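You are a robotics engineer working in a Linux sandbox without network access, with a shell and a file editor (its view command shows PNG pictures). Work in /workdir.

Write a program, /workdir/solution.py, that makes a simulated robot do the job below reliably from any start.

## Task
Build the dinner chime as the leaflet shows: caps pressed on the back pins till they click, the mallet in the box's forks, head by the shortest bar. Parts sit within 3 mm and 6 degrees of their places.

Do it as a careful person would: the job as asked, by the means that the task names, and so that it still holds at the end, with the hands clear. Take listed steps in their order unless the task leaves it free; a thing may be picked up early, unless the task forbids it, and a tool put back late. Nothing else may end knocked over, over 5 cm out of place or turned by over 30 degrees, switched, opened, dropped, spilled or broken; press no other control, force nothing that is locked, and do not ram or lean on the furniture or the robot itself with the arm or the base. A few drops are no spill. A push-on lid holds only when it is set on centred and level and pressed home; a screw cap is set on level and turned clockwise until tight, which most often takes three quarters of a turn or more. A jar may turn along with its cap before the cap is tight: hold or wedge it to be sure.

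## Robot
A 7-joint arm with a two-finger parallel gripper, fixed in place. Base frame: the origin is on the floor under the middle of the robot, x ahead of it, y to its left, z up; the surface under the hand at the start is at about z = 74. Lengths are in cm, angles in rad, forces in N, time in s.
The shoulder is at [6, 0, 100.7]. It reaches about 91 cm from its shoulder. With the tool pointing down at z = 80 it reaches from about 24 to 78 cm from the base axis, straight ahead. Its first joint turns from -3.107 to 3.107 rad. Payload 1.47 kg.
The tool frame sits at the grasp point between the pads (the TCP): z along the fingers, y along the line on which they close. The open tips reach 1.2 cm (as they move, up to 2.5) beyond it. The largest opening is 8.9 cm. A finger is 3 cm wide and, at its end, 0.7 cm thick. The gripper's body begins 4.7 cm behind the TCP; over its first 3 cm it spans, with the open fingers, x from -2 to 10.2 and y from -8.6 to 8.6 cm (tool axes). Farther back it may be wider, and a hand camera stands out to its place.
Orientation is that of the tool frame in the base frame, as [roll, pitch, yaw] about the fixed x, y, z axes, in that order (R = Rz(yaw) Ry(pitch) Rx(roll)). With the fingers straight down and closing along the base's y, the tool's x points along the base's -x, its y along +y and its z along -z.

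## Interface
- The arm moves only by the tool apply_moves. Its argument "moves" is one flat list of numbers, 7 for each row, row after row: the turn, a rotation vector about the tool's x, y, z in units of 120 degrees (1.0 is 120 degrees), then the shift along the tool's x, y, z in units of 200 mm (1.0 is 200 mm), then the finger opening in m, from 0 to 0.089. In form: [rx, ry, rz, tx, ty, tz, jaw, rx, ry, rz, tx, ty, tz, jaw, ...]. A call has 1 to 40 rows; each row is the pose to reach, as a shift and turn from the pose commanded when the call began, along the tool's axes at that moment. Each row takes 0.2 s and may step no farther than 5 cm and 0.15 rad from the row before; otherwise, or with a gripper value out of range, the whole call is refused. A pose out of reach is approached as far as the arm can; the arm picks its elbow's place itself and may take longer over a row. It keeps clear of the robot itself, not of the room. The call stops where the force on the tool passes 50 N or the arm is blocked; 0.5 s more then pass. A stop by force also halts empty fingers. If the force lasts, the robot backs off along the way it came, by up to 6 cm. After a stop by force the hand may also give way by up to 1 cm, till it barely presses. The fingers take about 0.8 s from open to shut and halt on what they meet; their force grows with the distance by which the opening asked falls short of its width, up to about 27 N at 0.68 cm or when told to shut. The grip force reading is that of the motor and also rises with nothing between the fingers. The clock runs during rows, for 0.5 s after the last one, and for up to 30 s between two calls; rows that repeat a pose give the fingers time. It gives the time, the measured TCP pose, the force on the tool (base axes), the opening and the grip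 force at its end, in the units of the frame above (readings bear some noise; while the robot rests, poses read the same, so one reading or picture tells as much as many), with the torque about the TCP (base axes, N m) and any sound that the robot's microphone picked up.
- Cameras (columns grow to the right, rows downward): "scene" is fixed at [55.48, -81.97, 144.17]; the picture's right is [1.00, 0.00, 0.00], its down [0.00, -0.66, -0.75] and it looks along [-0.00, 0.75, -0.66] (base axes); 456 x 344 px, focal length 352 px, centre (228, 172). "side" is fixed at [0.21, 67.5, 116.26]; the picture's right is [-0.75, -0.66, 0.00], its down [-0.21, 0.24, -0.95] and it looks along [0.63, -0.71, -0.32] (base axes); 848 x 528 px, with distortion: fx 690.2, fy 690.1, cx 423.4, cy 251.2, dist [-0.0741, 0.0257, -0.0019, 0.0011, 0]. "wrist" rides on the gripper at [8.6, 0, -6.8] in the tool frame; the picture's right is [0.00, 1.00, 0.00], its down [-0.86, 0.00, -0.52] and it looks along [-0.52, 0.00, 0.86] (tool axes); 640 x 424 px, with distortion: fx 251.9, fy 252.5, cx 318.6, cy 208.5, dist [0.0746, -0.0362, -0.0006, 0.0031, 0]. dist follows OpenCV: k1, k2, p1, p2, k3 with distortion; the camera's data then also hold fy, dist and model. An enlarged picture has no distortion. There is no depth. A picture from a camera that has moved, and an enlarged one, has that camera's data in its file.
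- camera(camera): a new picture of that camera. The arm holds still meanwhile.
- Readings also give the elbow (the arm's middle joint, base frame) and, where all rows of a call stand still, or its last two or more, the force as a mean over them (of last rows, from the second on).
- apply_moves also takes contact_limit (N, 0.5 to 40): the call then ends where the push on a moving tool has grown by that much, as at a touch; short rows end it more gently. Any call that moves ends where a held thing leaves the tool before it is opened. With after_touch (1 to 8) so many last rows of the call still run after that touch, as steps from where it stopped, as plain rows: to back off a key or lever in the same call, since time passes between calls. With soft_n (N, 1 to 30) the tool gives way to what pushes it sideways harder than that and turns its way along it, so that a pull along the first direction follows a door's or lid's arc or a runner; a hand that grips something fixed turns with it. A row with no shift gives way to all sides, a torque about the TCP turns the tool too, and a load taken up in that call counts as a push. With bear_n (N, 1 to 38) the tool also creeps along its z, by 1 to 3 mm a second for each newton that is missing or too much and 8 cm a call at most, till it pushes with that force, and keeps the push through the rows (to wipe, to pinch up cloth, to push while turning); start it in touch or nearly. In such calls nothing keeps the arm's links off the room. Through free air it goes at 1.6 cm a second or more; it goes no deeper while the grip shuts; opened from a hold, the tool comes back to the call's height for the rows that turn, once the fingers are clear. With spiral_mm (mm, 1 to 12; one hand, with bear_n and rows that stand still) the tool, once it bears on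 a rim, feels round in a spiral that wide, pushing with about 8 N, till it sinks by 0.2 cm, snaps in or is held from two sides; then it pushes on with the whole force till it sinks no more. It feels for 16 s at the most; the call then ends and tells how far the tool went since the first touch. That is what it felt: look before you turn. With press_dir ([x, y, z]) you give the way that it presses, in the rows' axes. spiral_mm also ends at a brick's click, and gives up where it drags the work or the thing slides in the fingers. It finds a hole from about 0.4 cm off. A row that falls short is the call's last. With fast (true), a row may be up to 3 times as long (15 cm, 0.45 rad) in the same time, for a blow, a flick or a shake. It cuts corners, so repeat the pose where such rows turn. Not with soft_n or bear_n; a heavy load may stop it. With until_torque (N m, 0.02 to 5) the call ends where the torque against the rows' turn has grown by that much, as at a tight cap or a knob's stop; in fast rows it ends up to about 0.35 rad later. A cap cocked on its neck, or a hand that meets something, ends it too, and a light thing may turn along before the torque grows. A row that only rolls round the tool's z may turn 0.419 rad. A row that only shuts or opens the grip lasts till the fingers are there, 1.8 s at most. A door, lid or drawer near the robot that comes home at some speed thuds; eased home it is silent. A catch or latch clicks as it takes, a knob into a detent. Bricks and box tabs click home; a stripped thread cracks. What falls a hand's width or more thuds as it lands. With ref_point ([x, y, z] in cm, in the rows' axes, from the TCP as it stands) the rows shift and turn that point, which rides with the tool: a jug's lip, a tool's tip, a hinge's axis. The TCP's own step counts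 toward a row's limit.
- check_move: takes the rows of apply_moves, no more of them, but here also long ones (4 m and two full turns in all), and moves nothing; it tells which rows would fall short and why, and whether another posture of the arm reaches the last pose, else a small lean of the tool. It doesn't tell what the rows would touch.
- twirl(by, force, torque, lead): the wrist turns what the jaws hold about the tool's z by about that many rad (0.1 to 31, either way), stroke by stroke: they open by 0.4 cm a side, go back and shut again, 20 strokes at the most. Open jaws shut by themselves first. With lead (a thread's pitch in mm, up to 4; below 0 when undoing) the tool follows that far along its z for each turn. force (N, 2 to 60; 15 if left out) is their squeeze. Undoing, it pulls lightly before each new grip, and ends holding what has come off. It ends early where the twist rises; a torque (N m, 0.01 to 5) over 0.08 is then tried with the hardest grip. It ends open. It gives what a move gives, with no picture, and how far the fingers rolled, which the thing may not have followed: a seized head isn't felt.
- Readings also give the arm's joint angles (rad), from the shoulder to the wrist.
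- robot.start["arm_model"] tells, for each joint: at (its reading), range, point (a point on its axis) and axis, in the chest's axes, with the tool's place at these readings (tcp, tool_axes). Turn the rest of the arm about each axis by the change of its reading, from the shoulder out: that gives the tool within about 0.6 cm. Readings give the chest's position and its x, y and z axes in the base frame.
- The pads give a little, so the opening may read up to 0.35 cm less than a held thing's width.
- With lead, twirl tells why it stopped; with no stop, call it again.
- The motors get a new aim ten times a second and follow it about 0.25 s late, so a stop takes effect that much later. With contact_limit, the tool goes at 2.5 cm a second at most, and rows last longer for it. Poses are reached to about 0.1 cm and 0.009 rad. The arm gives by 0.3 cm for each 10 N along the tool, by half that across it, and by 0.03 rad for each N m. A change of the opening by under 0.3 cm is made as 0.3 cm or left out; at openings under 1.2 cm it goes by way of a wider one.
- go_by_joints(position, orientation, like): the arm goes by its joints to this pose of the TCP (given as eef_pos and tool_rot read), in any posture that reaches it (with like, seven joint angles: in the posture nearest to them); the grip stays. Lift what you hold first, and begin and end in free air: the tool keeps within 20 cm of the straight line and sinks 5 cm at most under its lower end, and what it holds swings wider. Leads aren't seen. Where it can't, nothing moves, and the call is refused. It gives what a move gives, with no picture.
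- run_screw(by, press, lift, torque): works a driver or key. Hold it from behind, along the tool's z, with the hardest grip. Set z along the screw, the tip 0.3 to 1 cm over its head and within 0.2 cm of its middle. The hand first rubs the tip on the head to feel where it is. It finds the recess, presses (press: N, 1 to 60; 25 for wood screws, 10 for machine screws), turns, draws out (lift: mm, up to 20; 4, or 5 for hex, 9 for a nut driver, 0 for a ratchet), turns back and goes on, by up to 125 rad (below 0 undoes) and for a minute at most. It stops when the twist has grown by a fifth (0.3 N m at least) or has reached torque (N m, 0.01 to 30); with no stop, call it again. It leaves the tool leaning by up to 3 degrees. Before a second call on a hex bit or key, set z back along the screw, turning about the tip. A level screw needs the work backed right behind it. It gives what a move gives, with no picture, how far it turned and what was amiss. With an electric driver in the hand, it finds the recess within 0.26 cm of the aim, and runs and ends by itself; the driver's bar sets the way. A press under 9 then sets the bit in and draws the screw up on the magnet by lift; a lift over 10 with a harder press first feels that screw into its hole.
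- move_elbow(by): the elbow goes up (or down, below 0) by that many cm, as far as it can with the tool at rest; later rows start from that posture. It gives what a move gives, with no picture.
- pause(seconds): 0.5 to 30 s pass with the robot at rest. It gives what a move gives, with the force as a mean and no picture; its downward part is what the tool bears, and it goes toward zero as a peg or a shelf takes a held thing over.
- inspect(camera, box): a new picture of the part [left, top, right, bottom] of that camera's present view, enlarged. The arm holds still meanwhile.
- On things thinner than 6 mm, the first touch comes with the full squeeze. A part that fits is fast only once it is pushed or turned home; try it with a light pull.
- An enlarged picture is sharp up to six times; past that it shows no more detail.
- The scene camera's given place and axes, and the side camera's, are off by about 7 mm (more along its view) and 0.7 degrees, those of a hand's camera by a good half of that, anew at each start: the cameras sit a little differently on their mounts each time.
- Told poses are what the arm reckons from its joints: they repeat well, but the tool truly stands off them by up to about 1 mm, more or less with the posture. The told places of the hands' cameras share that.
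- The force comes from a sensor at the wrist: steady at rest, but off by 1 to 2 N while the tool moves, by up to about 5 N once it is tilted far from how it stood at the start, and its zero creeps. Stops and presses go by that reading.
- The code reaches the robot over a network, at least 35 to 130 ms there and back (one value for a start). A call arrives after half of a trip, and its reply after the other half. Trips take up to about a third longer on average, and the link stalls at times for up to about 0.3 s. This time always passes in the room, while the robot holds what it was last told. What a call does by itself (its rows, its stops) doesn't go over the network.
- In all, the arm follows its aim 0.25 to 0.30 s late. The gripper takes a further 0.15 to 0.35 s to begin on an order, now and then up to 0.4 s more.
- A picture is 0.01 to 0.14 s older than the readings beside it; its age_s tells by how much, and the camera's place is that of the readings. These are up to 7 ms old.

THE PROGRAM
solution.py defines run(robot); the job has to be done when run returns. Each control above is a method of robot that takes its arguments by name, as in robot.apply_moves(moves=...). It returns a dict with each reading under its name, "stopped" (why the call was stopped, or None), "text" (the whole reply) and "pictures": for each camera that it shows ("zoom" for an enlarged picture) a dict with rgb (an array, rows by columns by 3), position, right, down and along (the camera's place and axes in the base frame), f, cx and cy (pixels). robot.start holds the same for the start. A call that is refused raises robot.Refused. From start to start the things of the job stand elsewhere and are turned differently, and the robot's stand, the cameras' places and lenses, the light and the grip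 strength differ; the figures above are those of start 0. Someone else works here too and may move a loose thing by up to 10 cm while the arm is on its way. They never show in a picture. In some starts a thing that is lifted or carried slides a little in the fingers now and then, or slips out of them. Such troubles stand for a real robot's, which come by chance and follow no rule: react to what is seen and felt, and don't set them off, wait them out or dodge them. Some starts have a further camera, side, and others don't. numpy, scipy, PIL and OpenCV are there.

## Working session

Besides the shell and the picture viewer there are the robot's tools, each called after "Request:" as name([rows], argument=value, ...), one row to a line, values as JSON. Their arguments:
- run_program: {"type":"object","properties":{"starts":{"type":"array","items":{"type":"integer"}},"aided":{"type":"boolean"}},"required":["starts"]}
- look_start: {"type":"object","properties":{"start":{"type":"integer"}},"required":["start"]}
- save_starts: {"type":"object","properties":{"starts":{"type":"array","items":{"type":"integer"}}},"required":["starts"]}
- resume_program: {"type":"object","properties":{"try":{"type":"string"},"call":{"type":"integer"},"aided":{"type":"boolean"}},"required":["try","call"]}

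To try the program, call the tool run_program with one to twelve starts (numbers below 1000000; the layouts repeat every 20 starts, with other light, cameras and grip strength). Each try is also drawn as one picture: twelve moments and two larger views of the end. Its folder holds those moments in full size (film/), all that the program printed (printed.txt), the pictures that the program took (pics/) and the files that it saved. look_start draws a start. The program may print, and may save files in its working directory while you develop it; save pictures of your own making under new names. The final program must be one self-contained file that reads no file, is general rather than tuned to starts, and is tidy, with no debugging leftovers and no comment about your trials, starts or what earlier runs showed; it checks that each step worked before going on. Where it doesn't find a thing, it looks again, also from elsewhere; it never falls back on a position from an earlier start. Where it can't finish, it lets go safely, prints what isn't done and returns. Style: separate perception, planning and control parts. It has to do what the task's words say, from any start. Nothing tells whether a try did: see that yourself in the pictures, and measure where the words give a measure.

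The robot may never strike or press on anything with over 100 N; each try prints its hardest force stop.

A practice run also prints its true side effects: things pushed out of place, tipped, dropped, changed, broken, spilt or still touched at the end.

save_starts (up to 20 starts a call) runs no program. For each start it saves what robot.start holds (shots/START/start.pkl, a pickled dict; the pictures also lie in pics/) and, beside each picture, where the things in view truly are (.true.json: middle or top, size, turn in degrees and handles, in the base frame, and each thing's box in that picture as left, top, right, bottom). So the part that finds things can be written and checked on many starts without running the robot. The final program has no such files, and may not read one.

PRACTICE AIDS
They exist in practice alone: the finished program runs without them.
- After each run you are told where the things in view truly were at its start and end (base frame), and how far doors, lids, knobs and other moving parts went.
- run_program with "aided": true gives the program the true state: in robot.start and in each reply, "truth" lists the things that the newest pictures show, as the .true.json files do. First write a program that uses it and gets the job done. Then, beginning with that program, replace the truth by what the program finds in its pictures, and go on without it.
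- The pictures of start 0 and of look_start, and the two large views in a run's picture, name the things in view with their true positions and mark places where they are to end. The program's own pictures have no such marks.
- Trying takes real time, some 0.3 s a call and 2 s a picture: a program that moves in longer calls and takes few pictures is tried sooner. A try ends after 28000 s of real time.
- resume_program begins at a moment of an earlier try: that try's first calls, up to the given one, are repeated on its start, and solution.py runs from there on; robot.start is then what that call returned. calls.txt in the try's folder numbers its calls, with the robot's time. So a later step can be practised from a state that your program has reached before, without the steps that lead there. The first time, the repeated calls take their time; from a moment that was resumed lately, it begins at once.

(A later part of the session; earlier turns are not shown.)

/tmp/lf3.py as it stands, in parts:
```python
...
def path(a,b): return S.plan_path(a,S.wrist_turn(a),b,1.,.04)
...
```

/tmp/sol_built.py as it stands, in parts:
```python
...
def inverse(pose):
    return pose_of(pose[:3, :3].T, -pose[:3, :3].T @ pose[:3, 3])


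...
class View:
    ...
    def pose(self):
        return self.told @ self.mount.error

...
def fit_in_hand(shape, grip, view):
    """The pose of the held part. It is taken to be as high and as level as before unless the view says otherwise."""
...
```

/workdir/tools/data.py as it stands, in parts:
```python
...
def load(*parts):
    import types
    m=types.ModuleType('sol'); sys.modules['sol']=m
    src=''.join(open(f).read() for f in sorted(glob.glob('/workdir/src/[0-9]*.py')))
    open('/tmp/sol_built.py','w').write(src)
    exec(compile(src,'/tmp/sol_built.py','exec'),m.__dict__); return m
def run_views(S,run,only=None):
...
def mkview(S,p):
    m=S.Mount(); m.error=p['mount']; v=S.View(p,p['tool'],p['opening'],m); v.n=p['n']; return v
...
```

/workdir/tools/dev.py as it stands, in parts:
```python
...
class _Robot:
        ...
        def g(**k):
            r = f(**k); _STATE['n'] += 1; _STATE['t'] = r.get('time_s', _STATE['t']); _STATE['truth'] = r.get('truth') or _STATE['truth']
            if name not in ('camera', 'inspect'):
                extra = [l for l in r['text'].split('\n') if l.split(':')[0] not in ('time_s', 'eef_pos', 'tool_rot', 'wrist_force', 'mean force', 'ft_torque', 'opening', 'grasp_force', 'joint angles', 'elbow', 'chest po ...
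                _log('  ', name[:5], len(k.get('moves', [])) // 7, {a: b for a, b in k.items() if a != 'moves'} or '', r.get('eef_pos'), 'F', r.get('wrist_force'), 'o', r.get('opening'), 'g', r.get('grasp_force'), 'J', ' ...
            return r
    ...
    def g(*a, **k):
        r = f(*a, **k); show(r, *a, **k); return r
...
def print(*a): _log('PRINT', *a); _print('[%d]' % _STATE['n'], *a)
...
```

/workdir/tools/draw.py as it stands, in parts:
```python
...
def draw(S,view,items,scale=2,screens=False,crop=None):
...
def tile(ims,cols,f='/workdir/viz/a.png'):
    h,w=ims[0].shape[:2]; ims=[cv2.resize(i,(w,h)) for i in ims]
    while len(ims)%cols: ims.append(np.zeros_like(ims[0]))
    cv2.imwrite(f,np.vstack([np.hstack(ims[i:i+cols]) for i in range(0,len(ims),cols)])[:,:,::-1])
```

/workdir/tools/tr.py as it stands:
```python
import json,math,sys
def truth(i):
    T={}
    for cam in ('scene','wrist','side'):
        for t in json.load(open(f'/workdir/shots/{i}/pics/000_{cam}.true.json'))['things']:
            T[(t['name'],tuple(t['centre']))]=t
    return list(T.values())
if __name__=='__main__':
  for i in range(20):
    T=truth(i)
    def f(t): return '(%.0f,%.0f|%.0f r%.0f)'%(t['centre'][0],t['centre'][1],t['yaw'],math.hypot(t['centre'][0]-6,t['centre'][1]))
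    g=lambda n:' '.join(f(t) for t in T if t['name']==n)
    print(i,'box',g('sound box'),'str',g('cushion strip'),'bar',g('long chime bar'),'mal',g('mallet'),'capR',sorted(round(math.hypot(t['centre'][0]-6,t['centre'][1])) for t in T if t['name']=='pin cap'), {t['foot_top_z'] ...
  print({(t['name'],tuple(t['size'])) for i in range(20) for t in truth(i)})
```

```bash
cd /workdir && cat src/10_model.py src/15_kit.py; cat tools/dev.py
```

```text
"""Build the dinner chime: strips on the pin rows, bars on the pins, caps on the back pins, mallet in the forks.

Parts of this file: geometry, the kit's shapes, perception, planning, control, and the job itself.
Lengths are in cm and angles in rad; poses are 4 x 4 matrices in the base frame.
"""
import math
from collections import Counter
from contextlib import suppress
from copy import copy
from dataclasses import dataclass, field, replace
from itertools import combinations, product

import cv2
import numpy as np
from scipy import ndimage
from scipy.spatial.transform import Rotation

rad = math.radians

# ---------------------------------------------------------------------------------------------------------------------
# Geometry
# ---------------------------------------------------------------------------------------------------------------------

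UP = np.array([0.0, 0.0, 1.0])


def wrap(angle):
    return (angle + math.pi) % (2 * math.pi) - math.pi


def pose_of(rotation, position):
    pose = np.eye(4)
    pose[:3, :3] = rotation
    pose[:3, 3] = position
    return pose


def twist(six):
    """The pose made of a shift (first three) and a rotation vector (last three)."""
    return pose_of(cv2.Rodrigues(np.array(six[3:], float))[0], six[:3])


def flat_pose(x, y, z, yaw=0.0):
    return twist([x, y, z, 0.0, 0.0, yaw])


def inverse(pose):
    return pose_of(pose[:3, :3].T, -pose[:3, :3].T @ pose[:3, 3])


def apply(pose, points):
    return np.asarray(points, float) @ pose[:3, :3].T + pose[:3, 3]


def shifted(pose, shift):
    return pose_of(pose[:3, :3], pose[:3, 3] + shift)


def turned(pose, angle):
    """The pose, turned about its own z."""
    return pose @ twist([0, 0, 0, 0, 0, angle])


def rolled(pose, angle):
    """The pose, turned about its own x."""
    return pose @ twist([0, 0, 0, angle, 0, 0])


def yaw_of(pose):
    return math.atan2(pose[1, 0], pose[0, 0])


def tilt_of(pose):
    return math.acos(np.clip(pose[2, 2], -1, 1))


def turn_between(a, b):
    return Rotation.from_matrix(a[:3, :3].T @ b[:3, :3]).as_rotvec()


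def angle_between(a, b):
    return float(np.linalg.norm(turn_between(a, b)))


def is_near(a, b, distance, angle):
    return np.linalg.norm(a[:3, 3] - b[:3, 3]) <= distance and angle_between(a, b) <= angle


def unit(vector):
    return vector / max(np.linalg.norm(vector), 1e-9)


def lowest(points):
    return points[:, 2].min()


def gap_xy(a, b):
    return math.hypot(a[0, 3] - b[0, 3], a[1, 3] - b[1, 3])


def cuboid(size, centre=(0, 0, 0)):
    signs = np.array([[x, y, z] for x in (-1, 1) for y in (-1, 1) for z in (-1, 1)])
    return signs * np.array(size) / 2 + centre


def ring(radius, centre=(0, 0, 0), count=20):
    angles = np.arange(count) * 2 * math.pi / count
    return np.column_stack([radius * np.cos(angles), radius * np.sin(angles), np.zeros(count)]) + centre


def ball(radius, centre):
    return np.vstack([ring(radius * math.cos(a), np.add(centre, UP * radius * math.sin(a)), 24)
                      for a in np.linspace(-1.45, 1.45, 13)])


# ---------------------------------------------------------------------------------------------------------------------
# The kit and the hand
# ---------------------------------------------------------------------------------------------------------------------

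TABLE_Z = 74.0
BOX_SIZE = (27.0, 25.0, 4.0)
BOX_HEIGHT = 4.4
PIN_HEIGHT = 2.7
BAR_LENGTHS = (19.0, 17.0, 15.0, 13.0)
BAR_XS = (-8.4, -2.8, 2.8, 8.4)
BAR_ROW_Y = 1.5
BAR_HOLE_SHARE = 0.276
SOUND_HOLE_RADIUS, PIN_HOLE_RADIUS = 1.1, 0.3
RACK_HEIGHT = 1.4
MALLET_SEAT = (0.03, -10.92, 1.92)
FORK_XS = (-6.47, 6.03)
HEAD_X, HEAD_RADIUS, SHAFT_END = 8.6, 1.35, 7.3
CAP_PROFILE = ((0.8, -0.8), (0.8, 0.5), (0.6, 0.8))


@dataclass(eq=False)
class Piece:
    """A convex body (or a flat patch) of one shade, whose outline is searched for in pictures."""
    points: np.ndarray
    shade: str
    spacing: float
    top_only: bool = False
    layer: int = 0          # hides the pieces of its own layer and of those under it
    hollow: bool = False    # its shade lies round it


@dataclass(eq=False)
class Shape:
    """A kind of thing. Parts have their origin in the middle and x along their length."""
    kind: str
    size: tuple
    pieces: list
    holes: tuple = ()
    play: float = 0.0       # how far its pieces may be off their places


def cylinder_along_x(radius, start, end):
    return np.vstack([ring(radius, (0, 0, x), 16)[:, [2, 0, 1]] for x in (start, end)])


BOX = Shape("box", BOX_SIZE,
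            [Piece(cuboid(BOX_SIZE, (0, 0, -BOX_SIZE[2] / 2)), "wood", 0.5, top_only=True, layer=-1)]
            + [Piece(ring(SOUND_HOLE_RADIUS, (x, BAR_ROW_Y, 0), 24), "hole", 0.3) for x in BAR_XS])
STRIP = Shape("strip", (21.0, 1.75, 1.0), [Piece(cuboid((21.0, 1.75, 1.0)), "green", 0.25)], (-8.44, -2.81, 2.81, 8.44))
BARS = [Shape("bar", (length, 3.2, 0.6), [Piece(cuboid((length, 3.2, 0.6)), "brass", 0.25)],
              (-BAR_HOLE_SHARE * length, BAR_HOLE_SHARE * length)) for length in BAR_LENGTHS]
CAP = Shape("cap", (1.6, 1.6, 1.6),
            [Piece(np.vstack([ring(radius, (0, 0, z)) for radius, z in CAP_PROFILE]), "maroon", 0.12)])
MALLET = Shape("mallet", (19.7, 1.1, 1.1),
               [Piece(cylinder_along_x(0.55, -9.8, SHAFT_END), "tan", 0.3),
                Piece(ball(HEAD_RADIUS, (HEAD_X, 0, 0)), "dark", 0.15)])


def pin_xy(column, back):
    """Where a pin stands on the box. The box's origin is the middle of its top, with y toward the back."""
    return BAR_XS[column], BAR_ROW_Y + (1 if back else -1) * BAR_HOLE_SHARE * BAR_LENGTHS[column]


@dataclass(eq=False)
class Step:
    """One part of the leaflet's build, with its seat in the box's frame."""
    name: str
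    shape: Shape
    seat: np.ndarray
    entry: float            # how far over its seat the part first meets a pin or fork


def leaflet_steps():
    steps = []
    for back, name in ((True, "back"), (False, "front")):
        (x0, y0), (x1, y1) = pin_xy(0, back), pin_xy(3, back)
        seat = flat_pose((x0 + x1) / 2, (y0 + y1) / 2, 0.5, math.atan2(y1 - y0, x1 - x0))
        steps.append(Step(f"{name} cushion strip", STRIP, seat, PIN_HEIGHT))
    names = ("longest", "long", "short", "shortest")
    for name, bar, x in zip(names, BARS, BAR_XS):
        steps.append(Step(f"{name} bar", bar, flat_pose(x, BAR_ROW_Y, 1.3, math.pi / 2), PIN_HEIGHT - 1.0))
    for column, name in enumerate(names):
        steps.append(Step(f"cap of the {name} bar", CAP, flat_pose(*pin_xy(column, True), 2.6), PIN_HEIGHT - 1.8))
    return steps + [Step("mallet", MALLET, flat_pose(*MALLET_SEAT), 1.25)]


def assembly(steps):
    """The box with the parts of these steps on it, as one shape."""
    layers = {"strip": 1, "bar": 2, "cap": 3, "mallet": 3}
    parts = [Piece(apply(step.seat, piece.points), piece.shade, 3 * piece.spacing, layer=layers[step.shape.kind])
             for step in steps for piece in step.shape.pieces]
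    return Shape("box", BOX_SIZE, BOX.pieces + parts, play=0.12)


def close_up(shape):
    """A part as it shows from near by, with the rims of its holes."""
    rims = [Piece(ring(PIN_HOLE_RADIUS, (x, 0, shape.size[2] / 2)), shape.pieces[0].shade, 0.15, layer=1, hollow=True)
            for x in shape.holes]
    return replace(shape, pieces=shape.pieces + rims, play=0.025)


def likenesses(shape):
    """The turns about its upright axis that leave a part as it was."""
    count = {"cap": 24, "mallet": 1}.get(shape.kind, 2)
    return [flat_pose(0, 0, 0, 2 * math.pi * k / count) for k in range(count)]


def spine_of(shape, pose, share=1.0):
    """Points along a part's middle line."""
    return apply(pose, np.linspace(-share / 2, share / 2, 9)[:, None] * [shape.size[0], 0, 0])


def on_edge(shape, pose):
    return bool(shape.holes) and abs(pose[2, 1]) > math.sin(rad(45))


def envelope(shape, pose, margin=0.25):
    """Convex bodies that hold a part with some margin."""
    bounds = [(piece.points.min(axis=0), piece.points.max(axis=0)) for piece in shape.pieces]
    return [apply(pose, cuboid(high - low + 2 * margin, (high + low) / 2)) for low, high in bounds]


def tip_length(opening):
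    """How far the finger tips reach beyond the TCP."""
    return float(np.interp(opening, [0.0, 1.8, 3.0, 4.2, 6.0, 8.9], [2.46, 2.54, 2.5, 2.4, 2.13, 1.25]))


def finger_hulls(opening):
    """Convex bodies, in the tool frame, that hold all that the hand camera sees of the two fingers."""
    tip, inner = tip_length(opening), opening / 2
    pad = [(inner - 0.1, tip + 0.1), (inner + 0.95, tip + 0.1), (inner - 0.1, tip - 6.5), (inner + 1.6, tip - 4.5)]
    links = [(inner + 0.1, tip - 4.2), (inner + 2.0, tip - 4.0), (inner - 0.2, tip - 7.5), (7.5, -5.5), (0.0, -6.0)]
    return [np.array([[x, side * y, z] for x in (-half_width, half_width) for y, z in profile])
            for side in (-1, 1) for profile, half_width in ((pad, 1.75), (links, 2.0))]



# ===== development logger (not part of the final file) =====
import warnings as _w; _w.simplefilter('ignore', UserWarning)
import pickle as _pickle, traceback as _tb, json as _json
np.set_printoptions(precision=2, suppress=True, linewidth=200)
_LOG = []; _VIEWS = []; _STATE = {'n': 0, 't': 0.0, 'job': None, 'truth': None}
def _log(*a): _LOG.append('[%d %.0fs] ' % (_STATE['n'], _STATE['t']) + ' '.join(str(x) for x in a))
def _p(T): return '(%.2f %.2f %.2f|%.1f %.1f %.1f)' % (*T[:3, 3], *np.degrees(Rotation.from_matrix(T[:3, :3]).as_euler('xyz')))
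def _d(a, b):
    t = inverse(a) @ b
    return '<%.2f %.2f %.2f|%.1f %.1f %.1f>' % (*t[:3, 3], *np.degrees(turn_between(np.eye(4), t)))
class _Robot:
    def __init__(s, r): s._r = r; s.start = r.start; s.Refused = r.Refused
    def __getattr__(s, name):
        f = getattr(s._r, name)
        def g(**k):
            r = f(**k); _STATE['n'] += 1; _STATE['t'] = r.get('time_s', _STATE['t']); _STATE['truth'] = r.get('truth') or _STATE['truth']
            if name not in ('camera', 'inspect'):
                extra = [l for l in r['text'].split('\n') if l.split(':')[0] not in ('time_s', 'eef_pos', 'tool_rot', 'wrist_force', 'mean force', 'ft_torque', 'opening', 'grasp_force', 'joint angles', 'elbow', 'chest position', 'chest axes') and not l.startswith('joints allow')]
                _log('  ', name[:5], len(k.get('moves', [])) // 7, {a: b for a, b in k.items() if a != 'moves'} or '', r.get('eef_pos'), 'F', r.get('wrist_force'), 'o', r.get('opening'), 'g', r.get('grasp_force'), 'J', ' '.join('%.1f' % v for v in r['joint angles'][2:]), 'e%.0f' % r['elbow'][2], ' / '.join(e.replace('the force on the tool changed by as much as was asked', 'TOUCH').split('; the commanded')[0][:150] for e in extra))
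            return r
        return g
def _wrap(owner, name, show):
    glob = owner is None
    f = globals()[name] if glob else getattr(owner, name)
    def g(*a, **k):
        r = f(*a, **k); show(r, *a, **k); return r
    if glob: globals()[name] = g
    else: setattr(owner, name, g)
def _pre(owner, name, show):
    f = getattr(owner, name)
    def g(*a, **k):
        show(*a, **k); return f(*a, **k)
    setattr(owner, name, g)
def _view(r, eye, picture, *a):
    j = _STATE['job']; r.n = _STATE['n']; sc = j.scene
    _VIEWS.append(dict({k: v for k, v in picture.items() if k != 'rgb'}, n=r.n, tool=r.tool, opening=eye.arm.opening, mount=eye.mount.error.copy(), box=sc.box, table_z=sc.table_z,
                       grip=j.grip, holding=getattr(eye.arm.holding, 'size', None), done=[sc.wanted.index(s) for s in sc.done], truth=_STATE['truth'],
                       loose=[(p.shape.size, p.pose) for p in sc.loose]))
_wrap(Eye, '_view', _view)
_fs = fit_shape
def fit_shape(shape, guess, views, *a, **k):
    r = _fs(shape, guess, views, *a, **k)
    import sys
    who = sys._getframe(1).f_code.co_name
    if who == 'fit_resting': who = sys._getframe(2).f_code.co_name
    if who not in ('<listcomp>', '<genexpr>', 'find_box', 'find_parts', 'fit_in_hand', 'fit_anyhow', 'fit_from', 'aligned', 'fit_long_stray'):
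        _log(who, shape.kind, _p(r.pose), _d(guess, r.pose), 'sup %.2f seen %.2f err %.2f' % (r.support, r.seen, r.error), 'sd', (r.spread * [10, 10, 10, 57, 57, 57]))
    return r
_wrap(None, 'fit_in_hand', lambda r, shape, grip, view, *a: _log('in_hand', shape.kind, _p(inverse(view.tool) @ r.pose), _d(view.tool @ grip, r.pose), 'sup %.2f seen %.2f err %.2f' % (r.support, r.seen, r.error), 'sd', (r.spread * [10, 10, 10, 57, 57, 57])))
def _true_in_hand(r, shape, grip, view, *a):
    T = _STATE['truth']
    if T:
        t = min(T, key=lambda t: np.linalg.norm(np.array(t['centre']) - r.pose[:3, 3]))
        _log('   TRUE', t['name'], 'in tool', apply(inverse(view.tool), t['centre']), 'est-true', r.pose[:3, 3] - t['centre'], 'tilt', t['tilt'], 'est %.1f' % np.degrees(tilt_of(r.pose)))
_wrap(None, 'fit_in_hand', _true_in_hand)
_wrap(Scene, 'update', lambda r, sc, view, *a, **k: _log('update', view.n, ' '.join('%s%.0f(%.1f %.1f q%.2f)' % (p.shape.kind[0], p.shape.size[0], *p.pose[:2, 3], p.quality) for p in sc.loose if p.seen_in is view), 'n', len(sc.loose)))
_wrap(None, 'plan_grasp', lambda r, sc, part, *a, **k: _log('plan', part.shape.kind, _p(part.pose), r and ('c%.1f' % r.cost, np.degrees(hand_angles(r.tool)), 't%.0f s%.1f' % (np.degrees(wrist_turn(r.tool)), stretch(r.tool)), _p(r.grip))))
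_pre(Job, 'place', lambda j, step: _log('=====', step.name, 'table_z %.2f' % j.scene.table_z))
for _n in ('seat', 'take', 'put_down', 'nudge', 'press_home', 'confirm', 'check', 'true_up_mallet'): _pre(Job, _n, lambda j, *a, _n=_n, **k: _log('--', _n))
_pre(Job, 'examine', lambda j, shape, spot: _log('-- examine', shape.kind, spot))
_wrap(None, 'carve_lumps', lambda r, *a: _log('lumps', [(c.mean(axis=0), len(c)) for c in r[:4]]))
def _any(r, *a):
    if __import__('sys')._getframe(2).f_code.co_name != 'find_stray': return
    _log('anyhow', _p(r.pose), 'tilt %.0f sup %.2f seen %.2f err %.2f' % (np.degrees(tilt_of(r.pose)), r.support, r.seen, r.error))
    T = _STATE['truth']
    if T:
        t = min(T, key=lambda t: np.linalg.norm(np.array(t['centre']) - r.pose[:3, 3])); _log('   TRUE', t['name'], t['centre'], 'tilt', t['tilt'], 'yaw', t['yaw'])
_wrap(None, 'fit_stray_cap', _any); _wrap(None, 'fit_long_stray', _any)
_travel = Arm.travel; _DROPPED = set()
def _dropping_travel(arm, goal, opening=None):
    import sys
    job = _STATE['job']; key = len(job.scene.done)
    if arm.holding is not None and key in _DROP and key not in _DROPPED and sys._getframe(2).f_code.co_name == 'seat':
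        _DROPPED.add(key); rng = np.random.default_rng(int(abs(arm.robot.start['eef_pos'][0]) * 100) + key + _SEED)
        rows = plan_path(arm.pose, arm.turn, goal, 3.0, 0.11); k = int(rng.integers(0, len(rows)))
        if k > 12: arm._send(rows[:k - 6]); rows = rows[k - 6:]; k = 6
        rows = (rows + [goal] * 4)[:k + 4]; moves = []
        for i, pose in enumerate(rows):
            s = inverse(arm.pose) @ pose
            moves += [*turn_between(np.eye(4), s) / rad(120), *s[:3, 3] / 20.0, 0.0 if i < k else (arm.holding.size[1] + 0.6) / 100]
        _log('FORCED DROP', k); arm._note(arm.robot.apply_moves(moves=[float(v) for v in moves])); arm._send([arm.pose] * 6)
    return _travel(arm, goal, opening)
Arm.travel = _dropping_travel
_print = print
def print(*a): _log('PRINT', *a); _print('[%d]' % _STATE['n'], *a)
_init = Job.__init__
def _newinit(self, robot): _init(self, robot); _STATE['job'] = self
Job.__init__ = _newinit
_run = run
def run(robot):
    try: _run(_Robot(robot))
    except Exception: _log(_tb.format_exc()); _print(_tb.format_exc()[-600:])
    finally:
        open('log.txt', 'w').write('\n'.join(_LOG) + '\n'); _pickle.dump(_VIEWS, open('views.pkl', 'wb'))
        _print('t %.0f calls %d done %d' % (_STATE['t'], _STATE['n'], len(_STATE['job'].scene.done)))
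```

```bash
cd /workdir && ls tools; ls runs/033_start307/pics | grep -E "^(229|23[0-7]|30[1-4])" ; python - <<'E'
import cv2,numpy as np
ims=[cv2.imread(f'runs/033_start307/pics/{n}_wrist.png') for n in (230,232,235,302)]
print([i.shape if i is not None else None for i in ims])
cv2.imwrite('viz/m307.png',np.vstack([np.hstack(ims[:2]),np.hstack(ims[2:])]))
E
sed -n 120,142p src/25_detect.py; grep -n "IN_HAND" -B1 -A3 src/25_detect.py | head -30; grep -h "in_hand mallet" -A1 runs/03[0-3]_*/log.txt | grep TRUE | awk '{print}' | sed 's/.*est-true//' | awk '{gsub(/[\[\]]/,""); x=$1; if (x<0) x=-x; if (x>0.4) print}' | wc -l;  grep -h "in_hand mallet" runs/03[0-3]_*/log.txt | wc -l
```

```text
chk.py
data.py
dev.py
draw.py
end.py
hist.py
lg.sh
mont.py
moved.py
story.py
sub.py
tile.py
tr.py
234_wrist.json
234_wrist.png
235_zoom.json
235_zoom.png
237_wrist.json
237_wrist.png
303_wrist.json
303_wrist.png
[None, None, None, None]


def bore_agreement(view, pose):
    """1 if the cap's end that faces the camera looks as the pose says (only its foot has a bore), -1 if not, else 0."""
    facing = pose[:3, 2] @ unit(view.eye - pose[:3, 3])
    middle, rim = (apply(pose, ring(radius, (0, 0, math.copysign(0.8, facing)), 12)) for radius in (0.12, 0.48))
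    if abs(facing) < 0.3 or not view.sees(middle).all():
        return 0
    light = [np.median(view.sample(view.light, view.project(points)[0])) for points in (middle, rim)]
    return 1 if (light[0] < 0.6 * light[1]) == (facing < 0) else -1


def ends_agree(view, pose, screens):
    """Whether a strip is seen neither to stop short of, nor to run on past, the ends that the pose gives it."""
    length, _, height = STRIP.size
    for side, (past, wanted) in product((-1, 1), ((-1.2, 1.0), (1.2, 0.0))):
        share = view.share("green", apply(pose, ring(0.5, (side * (length / 2 + past), 0, height / 2), 8)), screens)
        if share is not None and abs(share - wanted) > 0.65:
            return False
    return True


def fit_in_hand(shape, grip, view):
9-LAID_OUT_AT = {"strip": 0.5, "bar": RACK_HEIGHT + 0.3, "cap": 0.8, "mallet": 2.55}
10:IN_HAND = {"strip": (1.5, 0.2, 0.3, 0.01, 0.15, 0.03), "bar": (1.5, 0.2, 0.3, 0.01, 0.15, 0.03),
11-           "cap": (0.4, 0.2, 0.2, 0.005, 0.005, 0.001), "mallet": (1.5, 0.2, 0.3, 0.001, 0.15, 0.03)}
12-
13-
--
146-    def fit_from(start, reaches=(0.5, 0.3, 0.15, 0.08, 0.04), share=1.0):
147:        return fit_shape(model, start, [view], np.multiply(IN_HAND[shape.kind], share), reaches, past_fingers=is_cap)
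148-
149-    def merit(fit):
150-        return fit.support * min(fit.seen / 0.5, 1.0) - 0.3 * fit.error - min(fit.spread[0], 0.2)
9
50[ WARN:0@0.008] global loadsave.cpp:275 findDecoder imread_('runs/033_start307/pics/230_wrist.png'): can't open/read file: check file path/integrity
[ WARN:0@0.008] global loadsave.cpp:275 findDecoder imread_('runs/033_start307/pics/232_wrist.png'): can't open/read file: check file path/integrity
[ WARN:0@0.008] global loadsave.cpp:275 findDecoder imread_('runs/033_start307/pics/235_wrist.png'): can't open/read file: check file path/integrity
[ WARN:0@0.008] global loadsave.cpp:275 findDecoder imread_('runs/033_start307/pics/302_wrist.png'): can't open/read file: check file path/integrity
Traceback (most recent call last):
  File "<stdin>", line 4, in <module>
cv2.error: OpenCV(4.12.0) :-1: error: (-5:Bad argument) in function 'imwrite'
> Overload resolution failed:
>  - img data type = object is not supported
>  - Expected Ptr<cv::UMat> for argument 'img'
```

View /workdir/viz/m307.png

```text
The path /workdir/viz/m307.png does not exist. Please provide a valid path.
```

```bash
cd /workdir && cat tools/data.py tools/draw.py; ls runs/033_start307/pics | grep png | tail -32 | tr '\n' ' '; for f in runs/03[0-3]_*/log.txt; do grep -H "in_hand mallet" -A1 $f | grep TRUE | python -c "
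import sys,re
for l in sys.stdin:
    m=re.search(r'est-true \[([^\]]*)\]',l); v=[float(x) for x in m.group(1).split()]
    if max(map(abs,v))>0.3: print(l.strip()[:190])
"; done
```

```text
import pickle,glob,re,numpy as np,sys
sys.path.insert(0,'/workdir/tools')
from tr import truth
def sets(pat='runs/00[67]*/log.pkl'):
    for f in sorted(glob.glob('/workdir/'+pat)):
        s=int(re.search(r'start(\d+)',f).group(1))
        yield s,pickle.load(open(f,'rb')),truth(s%20)
def load(*parts):
    import types
    m=types.ModuleType('sol'); sys.modules['sol']=m
    src=''.join(open(f).read() for f in sorted(glob.glob('/workdir/src/[0-9]*.py')))
    open('/tmp/sol_built.py','w').write(src)
    exec(compile(src,'/tmp/sol_built.py','exec'),m.__dict__); return m
def run_views(S,run,only=None):
    import cv2
    F=[f for f in sorted(glob.glob(f'/workdir/runs/{run}/pics/*.png'),key=lambda f:int(f.split('/')[-1].split('_')[0])) if not f.split('/')[-1].startswith('000')]
    P=pickle.load(open(f'/workdir/runs/{run}/views.pkl','rb')); F=F[len(F)-len(P):]; assert len(F)==len(P),(len(F),len(P))
    out=[]
    for p,f in zip(P,F):
        p['zoom']='zoom' in f; p['file']=f
        if only is None or only(p): p['rgb']=cv2.imread(f)[:,:,::-1]; out.append(p)
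    return out
def mkview(S,p):
    m=S.Mount(); m.error=p['mount']; v=S.View(p,p['tool'],p['opening'],m); v.n=p['n']; return v
def shape_of(S,size):
    return min([S.STRIP,S.CAP,S.MALLET]+S.BARS,key=lambda s:abs(s.size[0]-size[0])+abs(s.size[1]-size[1]))
import cv2,numpy as np
def draw(S,view,items,scale=2,screens=False,crop=None):
    im=cv2.resize(view.rgb.astype(np.uint8),None,fx=scale,fy=scale,interpolation=cv2.INTER_CUBIC)
    def dot(px,c,r=1):
        for u,v in (px+0.5)*scale-0.5:
            if abs(u)<9999 and abs(v)<9999: cv2.circle(im,(int(round(u*8)),int(round(v*8))),r*6,c,-1,cv2.LINE_AA,3)
    for shape,pose in items:
        eye=S.apply(S.inverse(pose),view.eye)
        for pc in shape.pieces:
            p,_=S.outline_points(pc,eye)
            if len(p): P=S.apply(pose,p); dot(view.project(P[view.sees(P)])[0],(255,0,255))
    if screens:
        for h in view.screens:
            p,_=S.outline_points(S.Piece(h,'',0.1),view.eye); dot(view.project(p)[0],(0,255,255))
    if crop: im=im[crop[1]*scale:crop[3]*scale,crop[0]*scale:crop[2]*scale]
    return im
def tile(ims,cols,f='/workdir/viz/a.png'):
    h,w=ims[0].shape[:2]; ims=[cv2.resize(i,(w,h)) for i in ims]
    while len(ims)%cols: ims.append(np.zeros_like(ims[0]))
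    cv2.imwrite(f,np.vstack([np.hstack(ims[i:i+cols]) for i in range(0,len(ims),cols)])[:,:,::-1])
224_wrist.png 225_zoom.png 234_wrist.png 235_zoom.png 237_wrist.png 245_wrist.png 246_zoom.png 248_wrist.png 249_zoom.png 258_wrist.png 260_wrist.png 269_wrist.png 271_wrist.png 274_wrist.png 276_wrist.png 283_wrist.png 293_wrist.png 303_wrist.png 313_wrist.png 324_wrist.png 326_wrist.png 328_wrist.png 330_wrist.png 332_wrist.png 334_wrist.png 336_wrist.png 339_wrist.png 346_wrist.png 348_wrist.png 354_wrist.png 364_wrist.png 366_wrist.png runs/031_start170/log.txt-[237 375s]    TRUE mallet in tool [-0.36 -0.06  1.85] est-true [-0.07  0.37  0.11] tilt 0 est 1.1
runs/031_start170/log.txt-[239 377s]    TRUE mallet in tool [-0.39 -0.08  1.79] est-true [-0.09  0.31  0.09] tilt 1 est 0.2
runs/031_start171/log.txt-[348 519s]    TRUE mallet in tool [ 1.53 -0.04  1.29] est-true [-2.15 -0.46 -0.45] tilt 0 est 4.7
runs/031_start171/log.txt-[350 523s]    TRUE mallet in tool [1.5  0.   1.31] est-true [-2.14 -0.39  0.01] tilt 5 est 1.6
runs/031_start172/log.txt-[234 387s]    TRUE mallet in tool [-1.81 -0.09  1.24] est-true [-0.07  0.13  0.32] tilt 2 est 1.9
runs/031_start175/log.txt-[254 392s]    TRUE mallet in tool [ 1.1  -0.01  2.9 ] est-true [-0.11  0.39 -0.26] tilt 5 est 0.2
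runs/033_start307/log.txt-[232 377s]    TRUE mallet in tool [1.65 0.04 1.3 ] est-true [-2.48 -0.09 -1.27] tilt 1 est 11.0
runs/033_start307/log.txt-[235 381s]    TRUE mallet in tool [ 1.56 -0.01  1.32] est-true [-3.51 -0.16 -0.92] tilt 11 est 0.8
runs/033_start307/log.txt-[237 384s]    TRUE mallet in tool [ 1.56 -0.02  1.27] est-true [-3.87 -0.26 -0.27] tilt 12 est 4.1
runs/033_start307/log.txt-[302 504s]    TRUE mallet in tool [ 0.27 -0.05  1.48] est-true [-0.85 -0.09 -0.74] tilt 6 est 6.5
runs/033_start307/log.txt-[304 507s]    TRUE mallet in tool [ 0.26 -0.07  1.49] est-true [-0.95 -0.14 -0.22] tilt 9 est 3.2
runs/033_start310/log.txt-[238 372s]    TRUE mallet in tool [-0.66  0.07  1.58] est-true [ 0.04  0.12 -0.31] tilt 1 est 5.9
runs/033_start310/log.txt-[240 375s]    TRUE mallet in tool [-0.6   0.16  1.59] est-true [ 0.13  0.22 -0.32] tilt 5 est 0.1
runs/033_start311/log.txt-[229 369s]    TRUE mallet in tool [ 1.68 -0.03  1.21] est-true [-1.27 -0.3  -0.15] tilt 0 est 2.1
runs/033_start311/log.txt-[231 373s]    TRUE mallet in tool [ 1.69 -0.07  1.26] est-true [-1.17 -0.3  -0.05] tilt 2 est 0.3
```

```bash
cd /workdir && cat > /tmp/m.py <<'E'
import sys; sys.path.insert(0,'/workdir/tools')
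from data import *; from draw import *
S=load()
ims=[]
for run,ns in (('033_start307',(230,232)),('031_start171',(348,)),('033_start311',(229,))):
    for p in run_views(S,run,lambda p:p['n'] in ns):
        if 'rgb' not in p: continue
        v=mkview(S,p); f=S.fit_in_hand(S.MALLET,p['grip'],v)
        print(run,p['n'],f.support,f.seen,f.error,f.spread, (S.inverse(v.tool)@f.pose)[:3,3])
        ims.append(draw(S,v,[(S.MALLET,f.pose)],scale=1))
tile(ims,2)
E
python /tmp/m.py
```

```text
033_start307 230 1.0 0.285 0.41427694818265515 [0.06227191 0.01024664 0.00598698 0.0002     0.00149525 0.00196873] [ 1.49374027 -0.01853955  1.30885466]
033_start307 232 0.7473685918261437 0.3869346733668342 0.4872592066124864 [0.02623539 0.02612261 0.05083745 0.001      0.00600071 0.00348682] [-0.83031172 -0.07884553  2.56281532]
031_start171 348 0.812236950922972 0.39 0.4269480606251659 [0.08084956 0.0130045  0.04580373 0.00099999 0.00634491 0.00183488] [-0.67457181  0.02438473  1.74900824]
033_start311 229 0.9295638321383134 0.3869346733668342 0.39243066150928685 [0.03843909 0.01160836 0.04515279 0.001      0.00589674 0.00165851] [0.37299625 0.03226563 1.36384394]
```

View /workdir/viz/a.png

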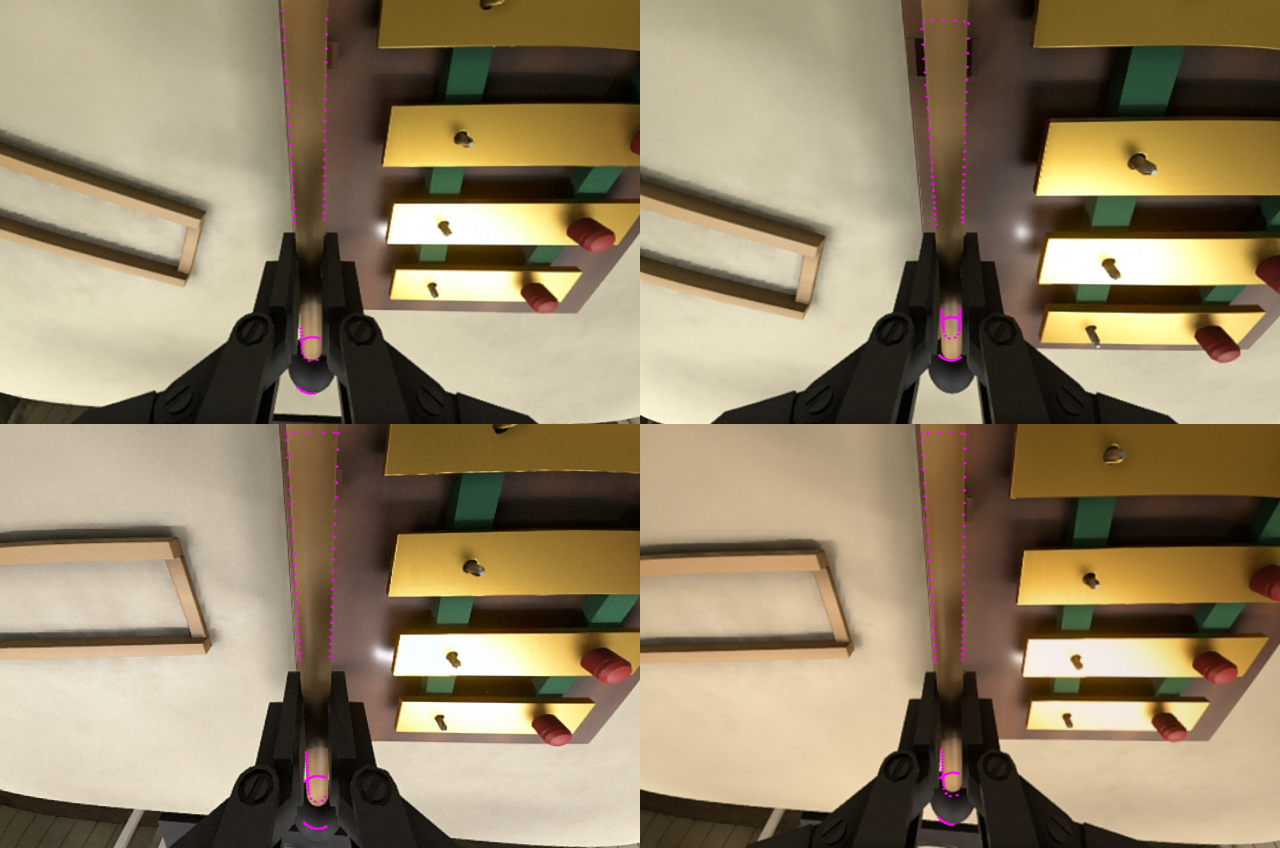

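```bash
cd /workdir && cat > /tmp/collect.py <<'E'
import sys,glob,re,pickle,os; sys.path.insert(0,'/workdir/tools')
from data import *
S=load()
out=[]
for d in sorted(glob.glob('/workdir/runs/0[23]*')):
    run=os.path.basename(d)
    if not os.path.exists(d+'/views.pkl'): continue
    L=open(d+'/log.txt').read().split('\n'); ns={}
    for a,b in zip(L,L[1:]):
        if 'in_hand mallet' in a and 'TRUE mallet' in b:
            n=int(a[1:].split()[0]); ns[n]=1
    if not ns: continue
    try: V=run_views(S,run,lambda p:p['n'] in ns)
    except Exception as e: print(run,'skip',e); continue
    for p in V:
        if 'rgb' not in p: continue
        t=[t for t in p['truth'] if t['name']=='mallet']
        if not t: continue
        p['true']=t[0]; p['run']=run; p.pop('truth'); out.append(p)
pickle.dump(out,open('/tmp/mallet_views.pkl','wb')); print(len(out))
E
python /tmp/collect.py | tail; nproc
cat > /tmp/ev.py <<'E'
import sys,pickle; sys.path.insert(0,'/workdir/tools')
from data import *
from multiprocessing import Pool
S=load(); V=pickle.load(open('/tmp/mallet_views.pkl','rb'))
np.set_printoptions(precision=2,suppress=True)
def one(i):
    p=V[i]; v=mkview(S,p); f=S.fit_in_hand(S.MALLET,p['grip'],v); g=v.tool@p['grip']; c=np.array(p['true']['centre'])
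    if f.support<=0.4: f.pose=g
    return i,(g[:3,3]-c)@g[:3,:3],(f.pose[:3,3]-c)@g[:3,:3],f.support,f.seen,f.error,p['grip'][0,0]
with Pool(4) as P: R=P.map(one,range(len(V)))
n=0
for i,e0,e1,su,se,er,d in R:
    if np.abs(e1).max()>0.4 or np.abs(e0).max()>0.6: n+=np.abs(e1).max()>0.4; print(V[i]['run'],V[i]['n'],'dir %.0f'%d,'guess',e0,'fit',e1,'%.2f %.2f %.2f'%(su,se,er))
print(n,len(R),np.median([np.abs(r[2]) for r in R],axis=0))
E
time python /tmp/ev.py
```

```text
132
2
020_start113 500 dir 1 guess [-2.52 -0.55  2.34] fit [-2.43 -0.55  2.65] 0.63 0.51 0.41
020_start113 562 dir -1 guess [ 0.13 -0.01  0.  ] fit [ 2.84 -0.09 -1.01] 0.87 0.42 0.47
021_start126 237 dir 1 guess [-0.07  0.07  0.11] fit [-0.45  0.12  0.14] 0.95 0.49 0.48
021_start127 229 dir -1 guess [0.19 0.06 0.03] fit [ 2.45  0.07 -0.43] 0.91 0.36 0.47
021_start127 231 dir -1 guess [ 0.03  0.11 -0.01] fit [ 2.47  0.1  -1.28] 0.81 0.37 0.52
021_start131 230 dir -1 guess [ 0.13 -0.01  0.02] fit [ 2.28  0.05 -0.29] 0.87 0.37 0.52
021_start131 232 dir -1 guess [ 2.31  0.07 -0.19] fit [ 2.05  0.05 -0.19] 0.81 0.37 0.41
022_start107 719 dir 1 guess [ 0.22 -0.06  0.08] fit [-0.    0.04  0.47] 0.91 0.62 0.44
022_start107 721 dir 1 guess [ 0.11 -0.03  0.44] fit [ 0.01 -0.05  0.44] 0.88 0.60 0.44
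022_start135 716 dir 1 guess [-0.12  0.02 -0.01] fit [-0.33 -0.21 -0.9 ] 0.88 0.75 0.47
023_start102 533 dir 1 guess [-0.06 -0.06 -0.07] fit [-0.2  -0.09 -0.44] 0.94 0.62 0.46
023_start107 467 dir -1 guess [ 0.42 -0.19 -0.07] fit [ 2.7  -0.24 -1.3 ] 0.75 0.43 0.57
026_start134 402 dir 1 guess [-0.02 -0.01  0.15] fit [ 0.03 -0.09 -0.83] 0.92 0.70 0.45
026_start134 404 dir 1 guess [-0.1  -0.07 -0.79] fit [-0.1  -0.08 -0.64] 0.75 0.68 0.49
031_start171 348 dir -1 guess [ 0.03  0.04 -0.02] fit [ 2.2   0.06 -0.46] 0.81 0.39 0.43
031_start171 350 dir -1 guess [ 2.21  0.02 -0.25] fit [ 2.17 -0.01  0.03] 0.75 0.36 0.42
033_start307 232 dir -1 guess [ 0.16 -0.06 -0.01] fit [ 2.48 -0.13 -1.26] 0.75 0.39 0.49
033_start307 235 dir -1 guess [ 2.58 -0.05 -0.78] fit [ 3.51 -0.1  -0.93] 0.72 0.42 0.53
033_start307 237 dir -1 guess [ 3.54 -0.07 -0.92] fit [ 3.88 -0.04 -0.28] 0.72 0.40 0.65
033_start307 302 dir -1 guess [-0.06  0.05  0.01] fit [ 0.85 -0.01 -0.74] 0.86 0.35 0.47
033_start307 304 dir -1 guess [ 0.92  0.01 -0.63] fit [ 0.96  0.03 -0.22] 0.84 0.37 0.49
033_start311 229 dir -1 guess [ 0.18  0.03 -0.1 ] fit [ 1.31  0.06 -0.15] 0.93 0.39 0.39
033_start311 231 dir -1 guess [ 1.32  0.09 -0.06] fit [ 1.2   0.07 -0.06] 0.91 0.35 0.37
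23 132 [0.16 0.06 0.14]
real	0m18.225s
user	0m34.493s
sys	0m0.325s
```

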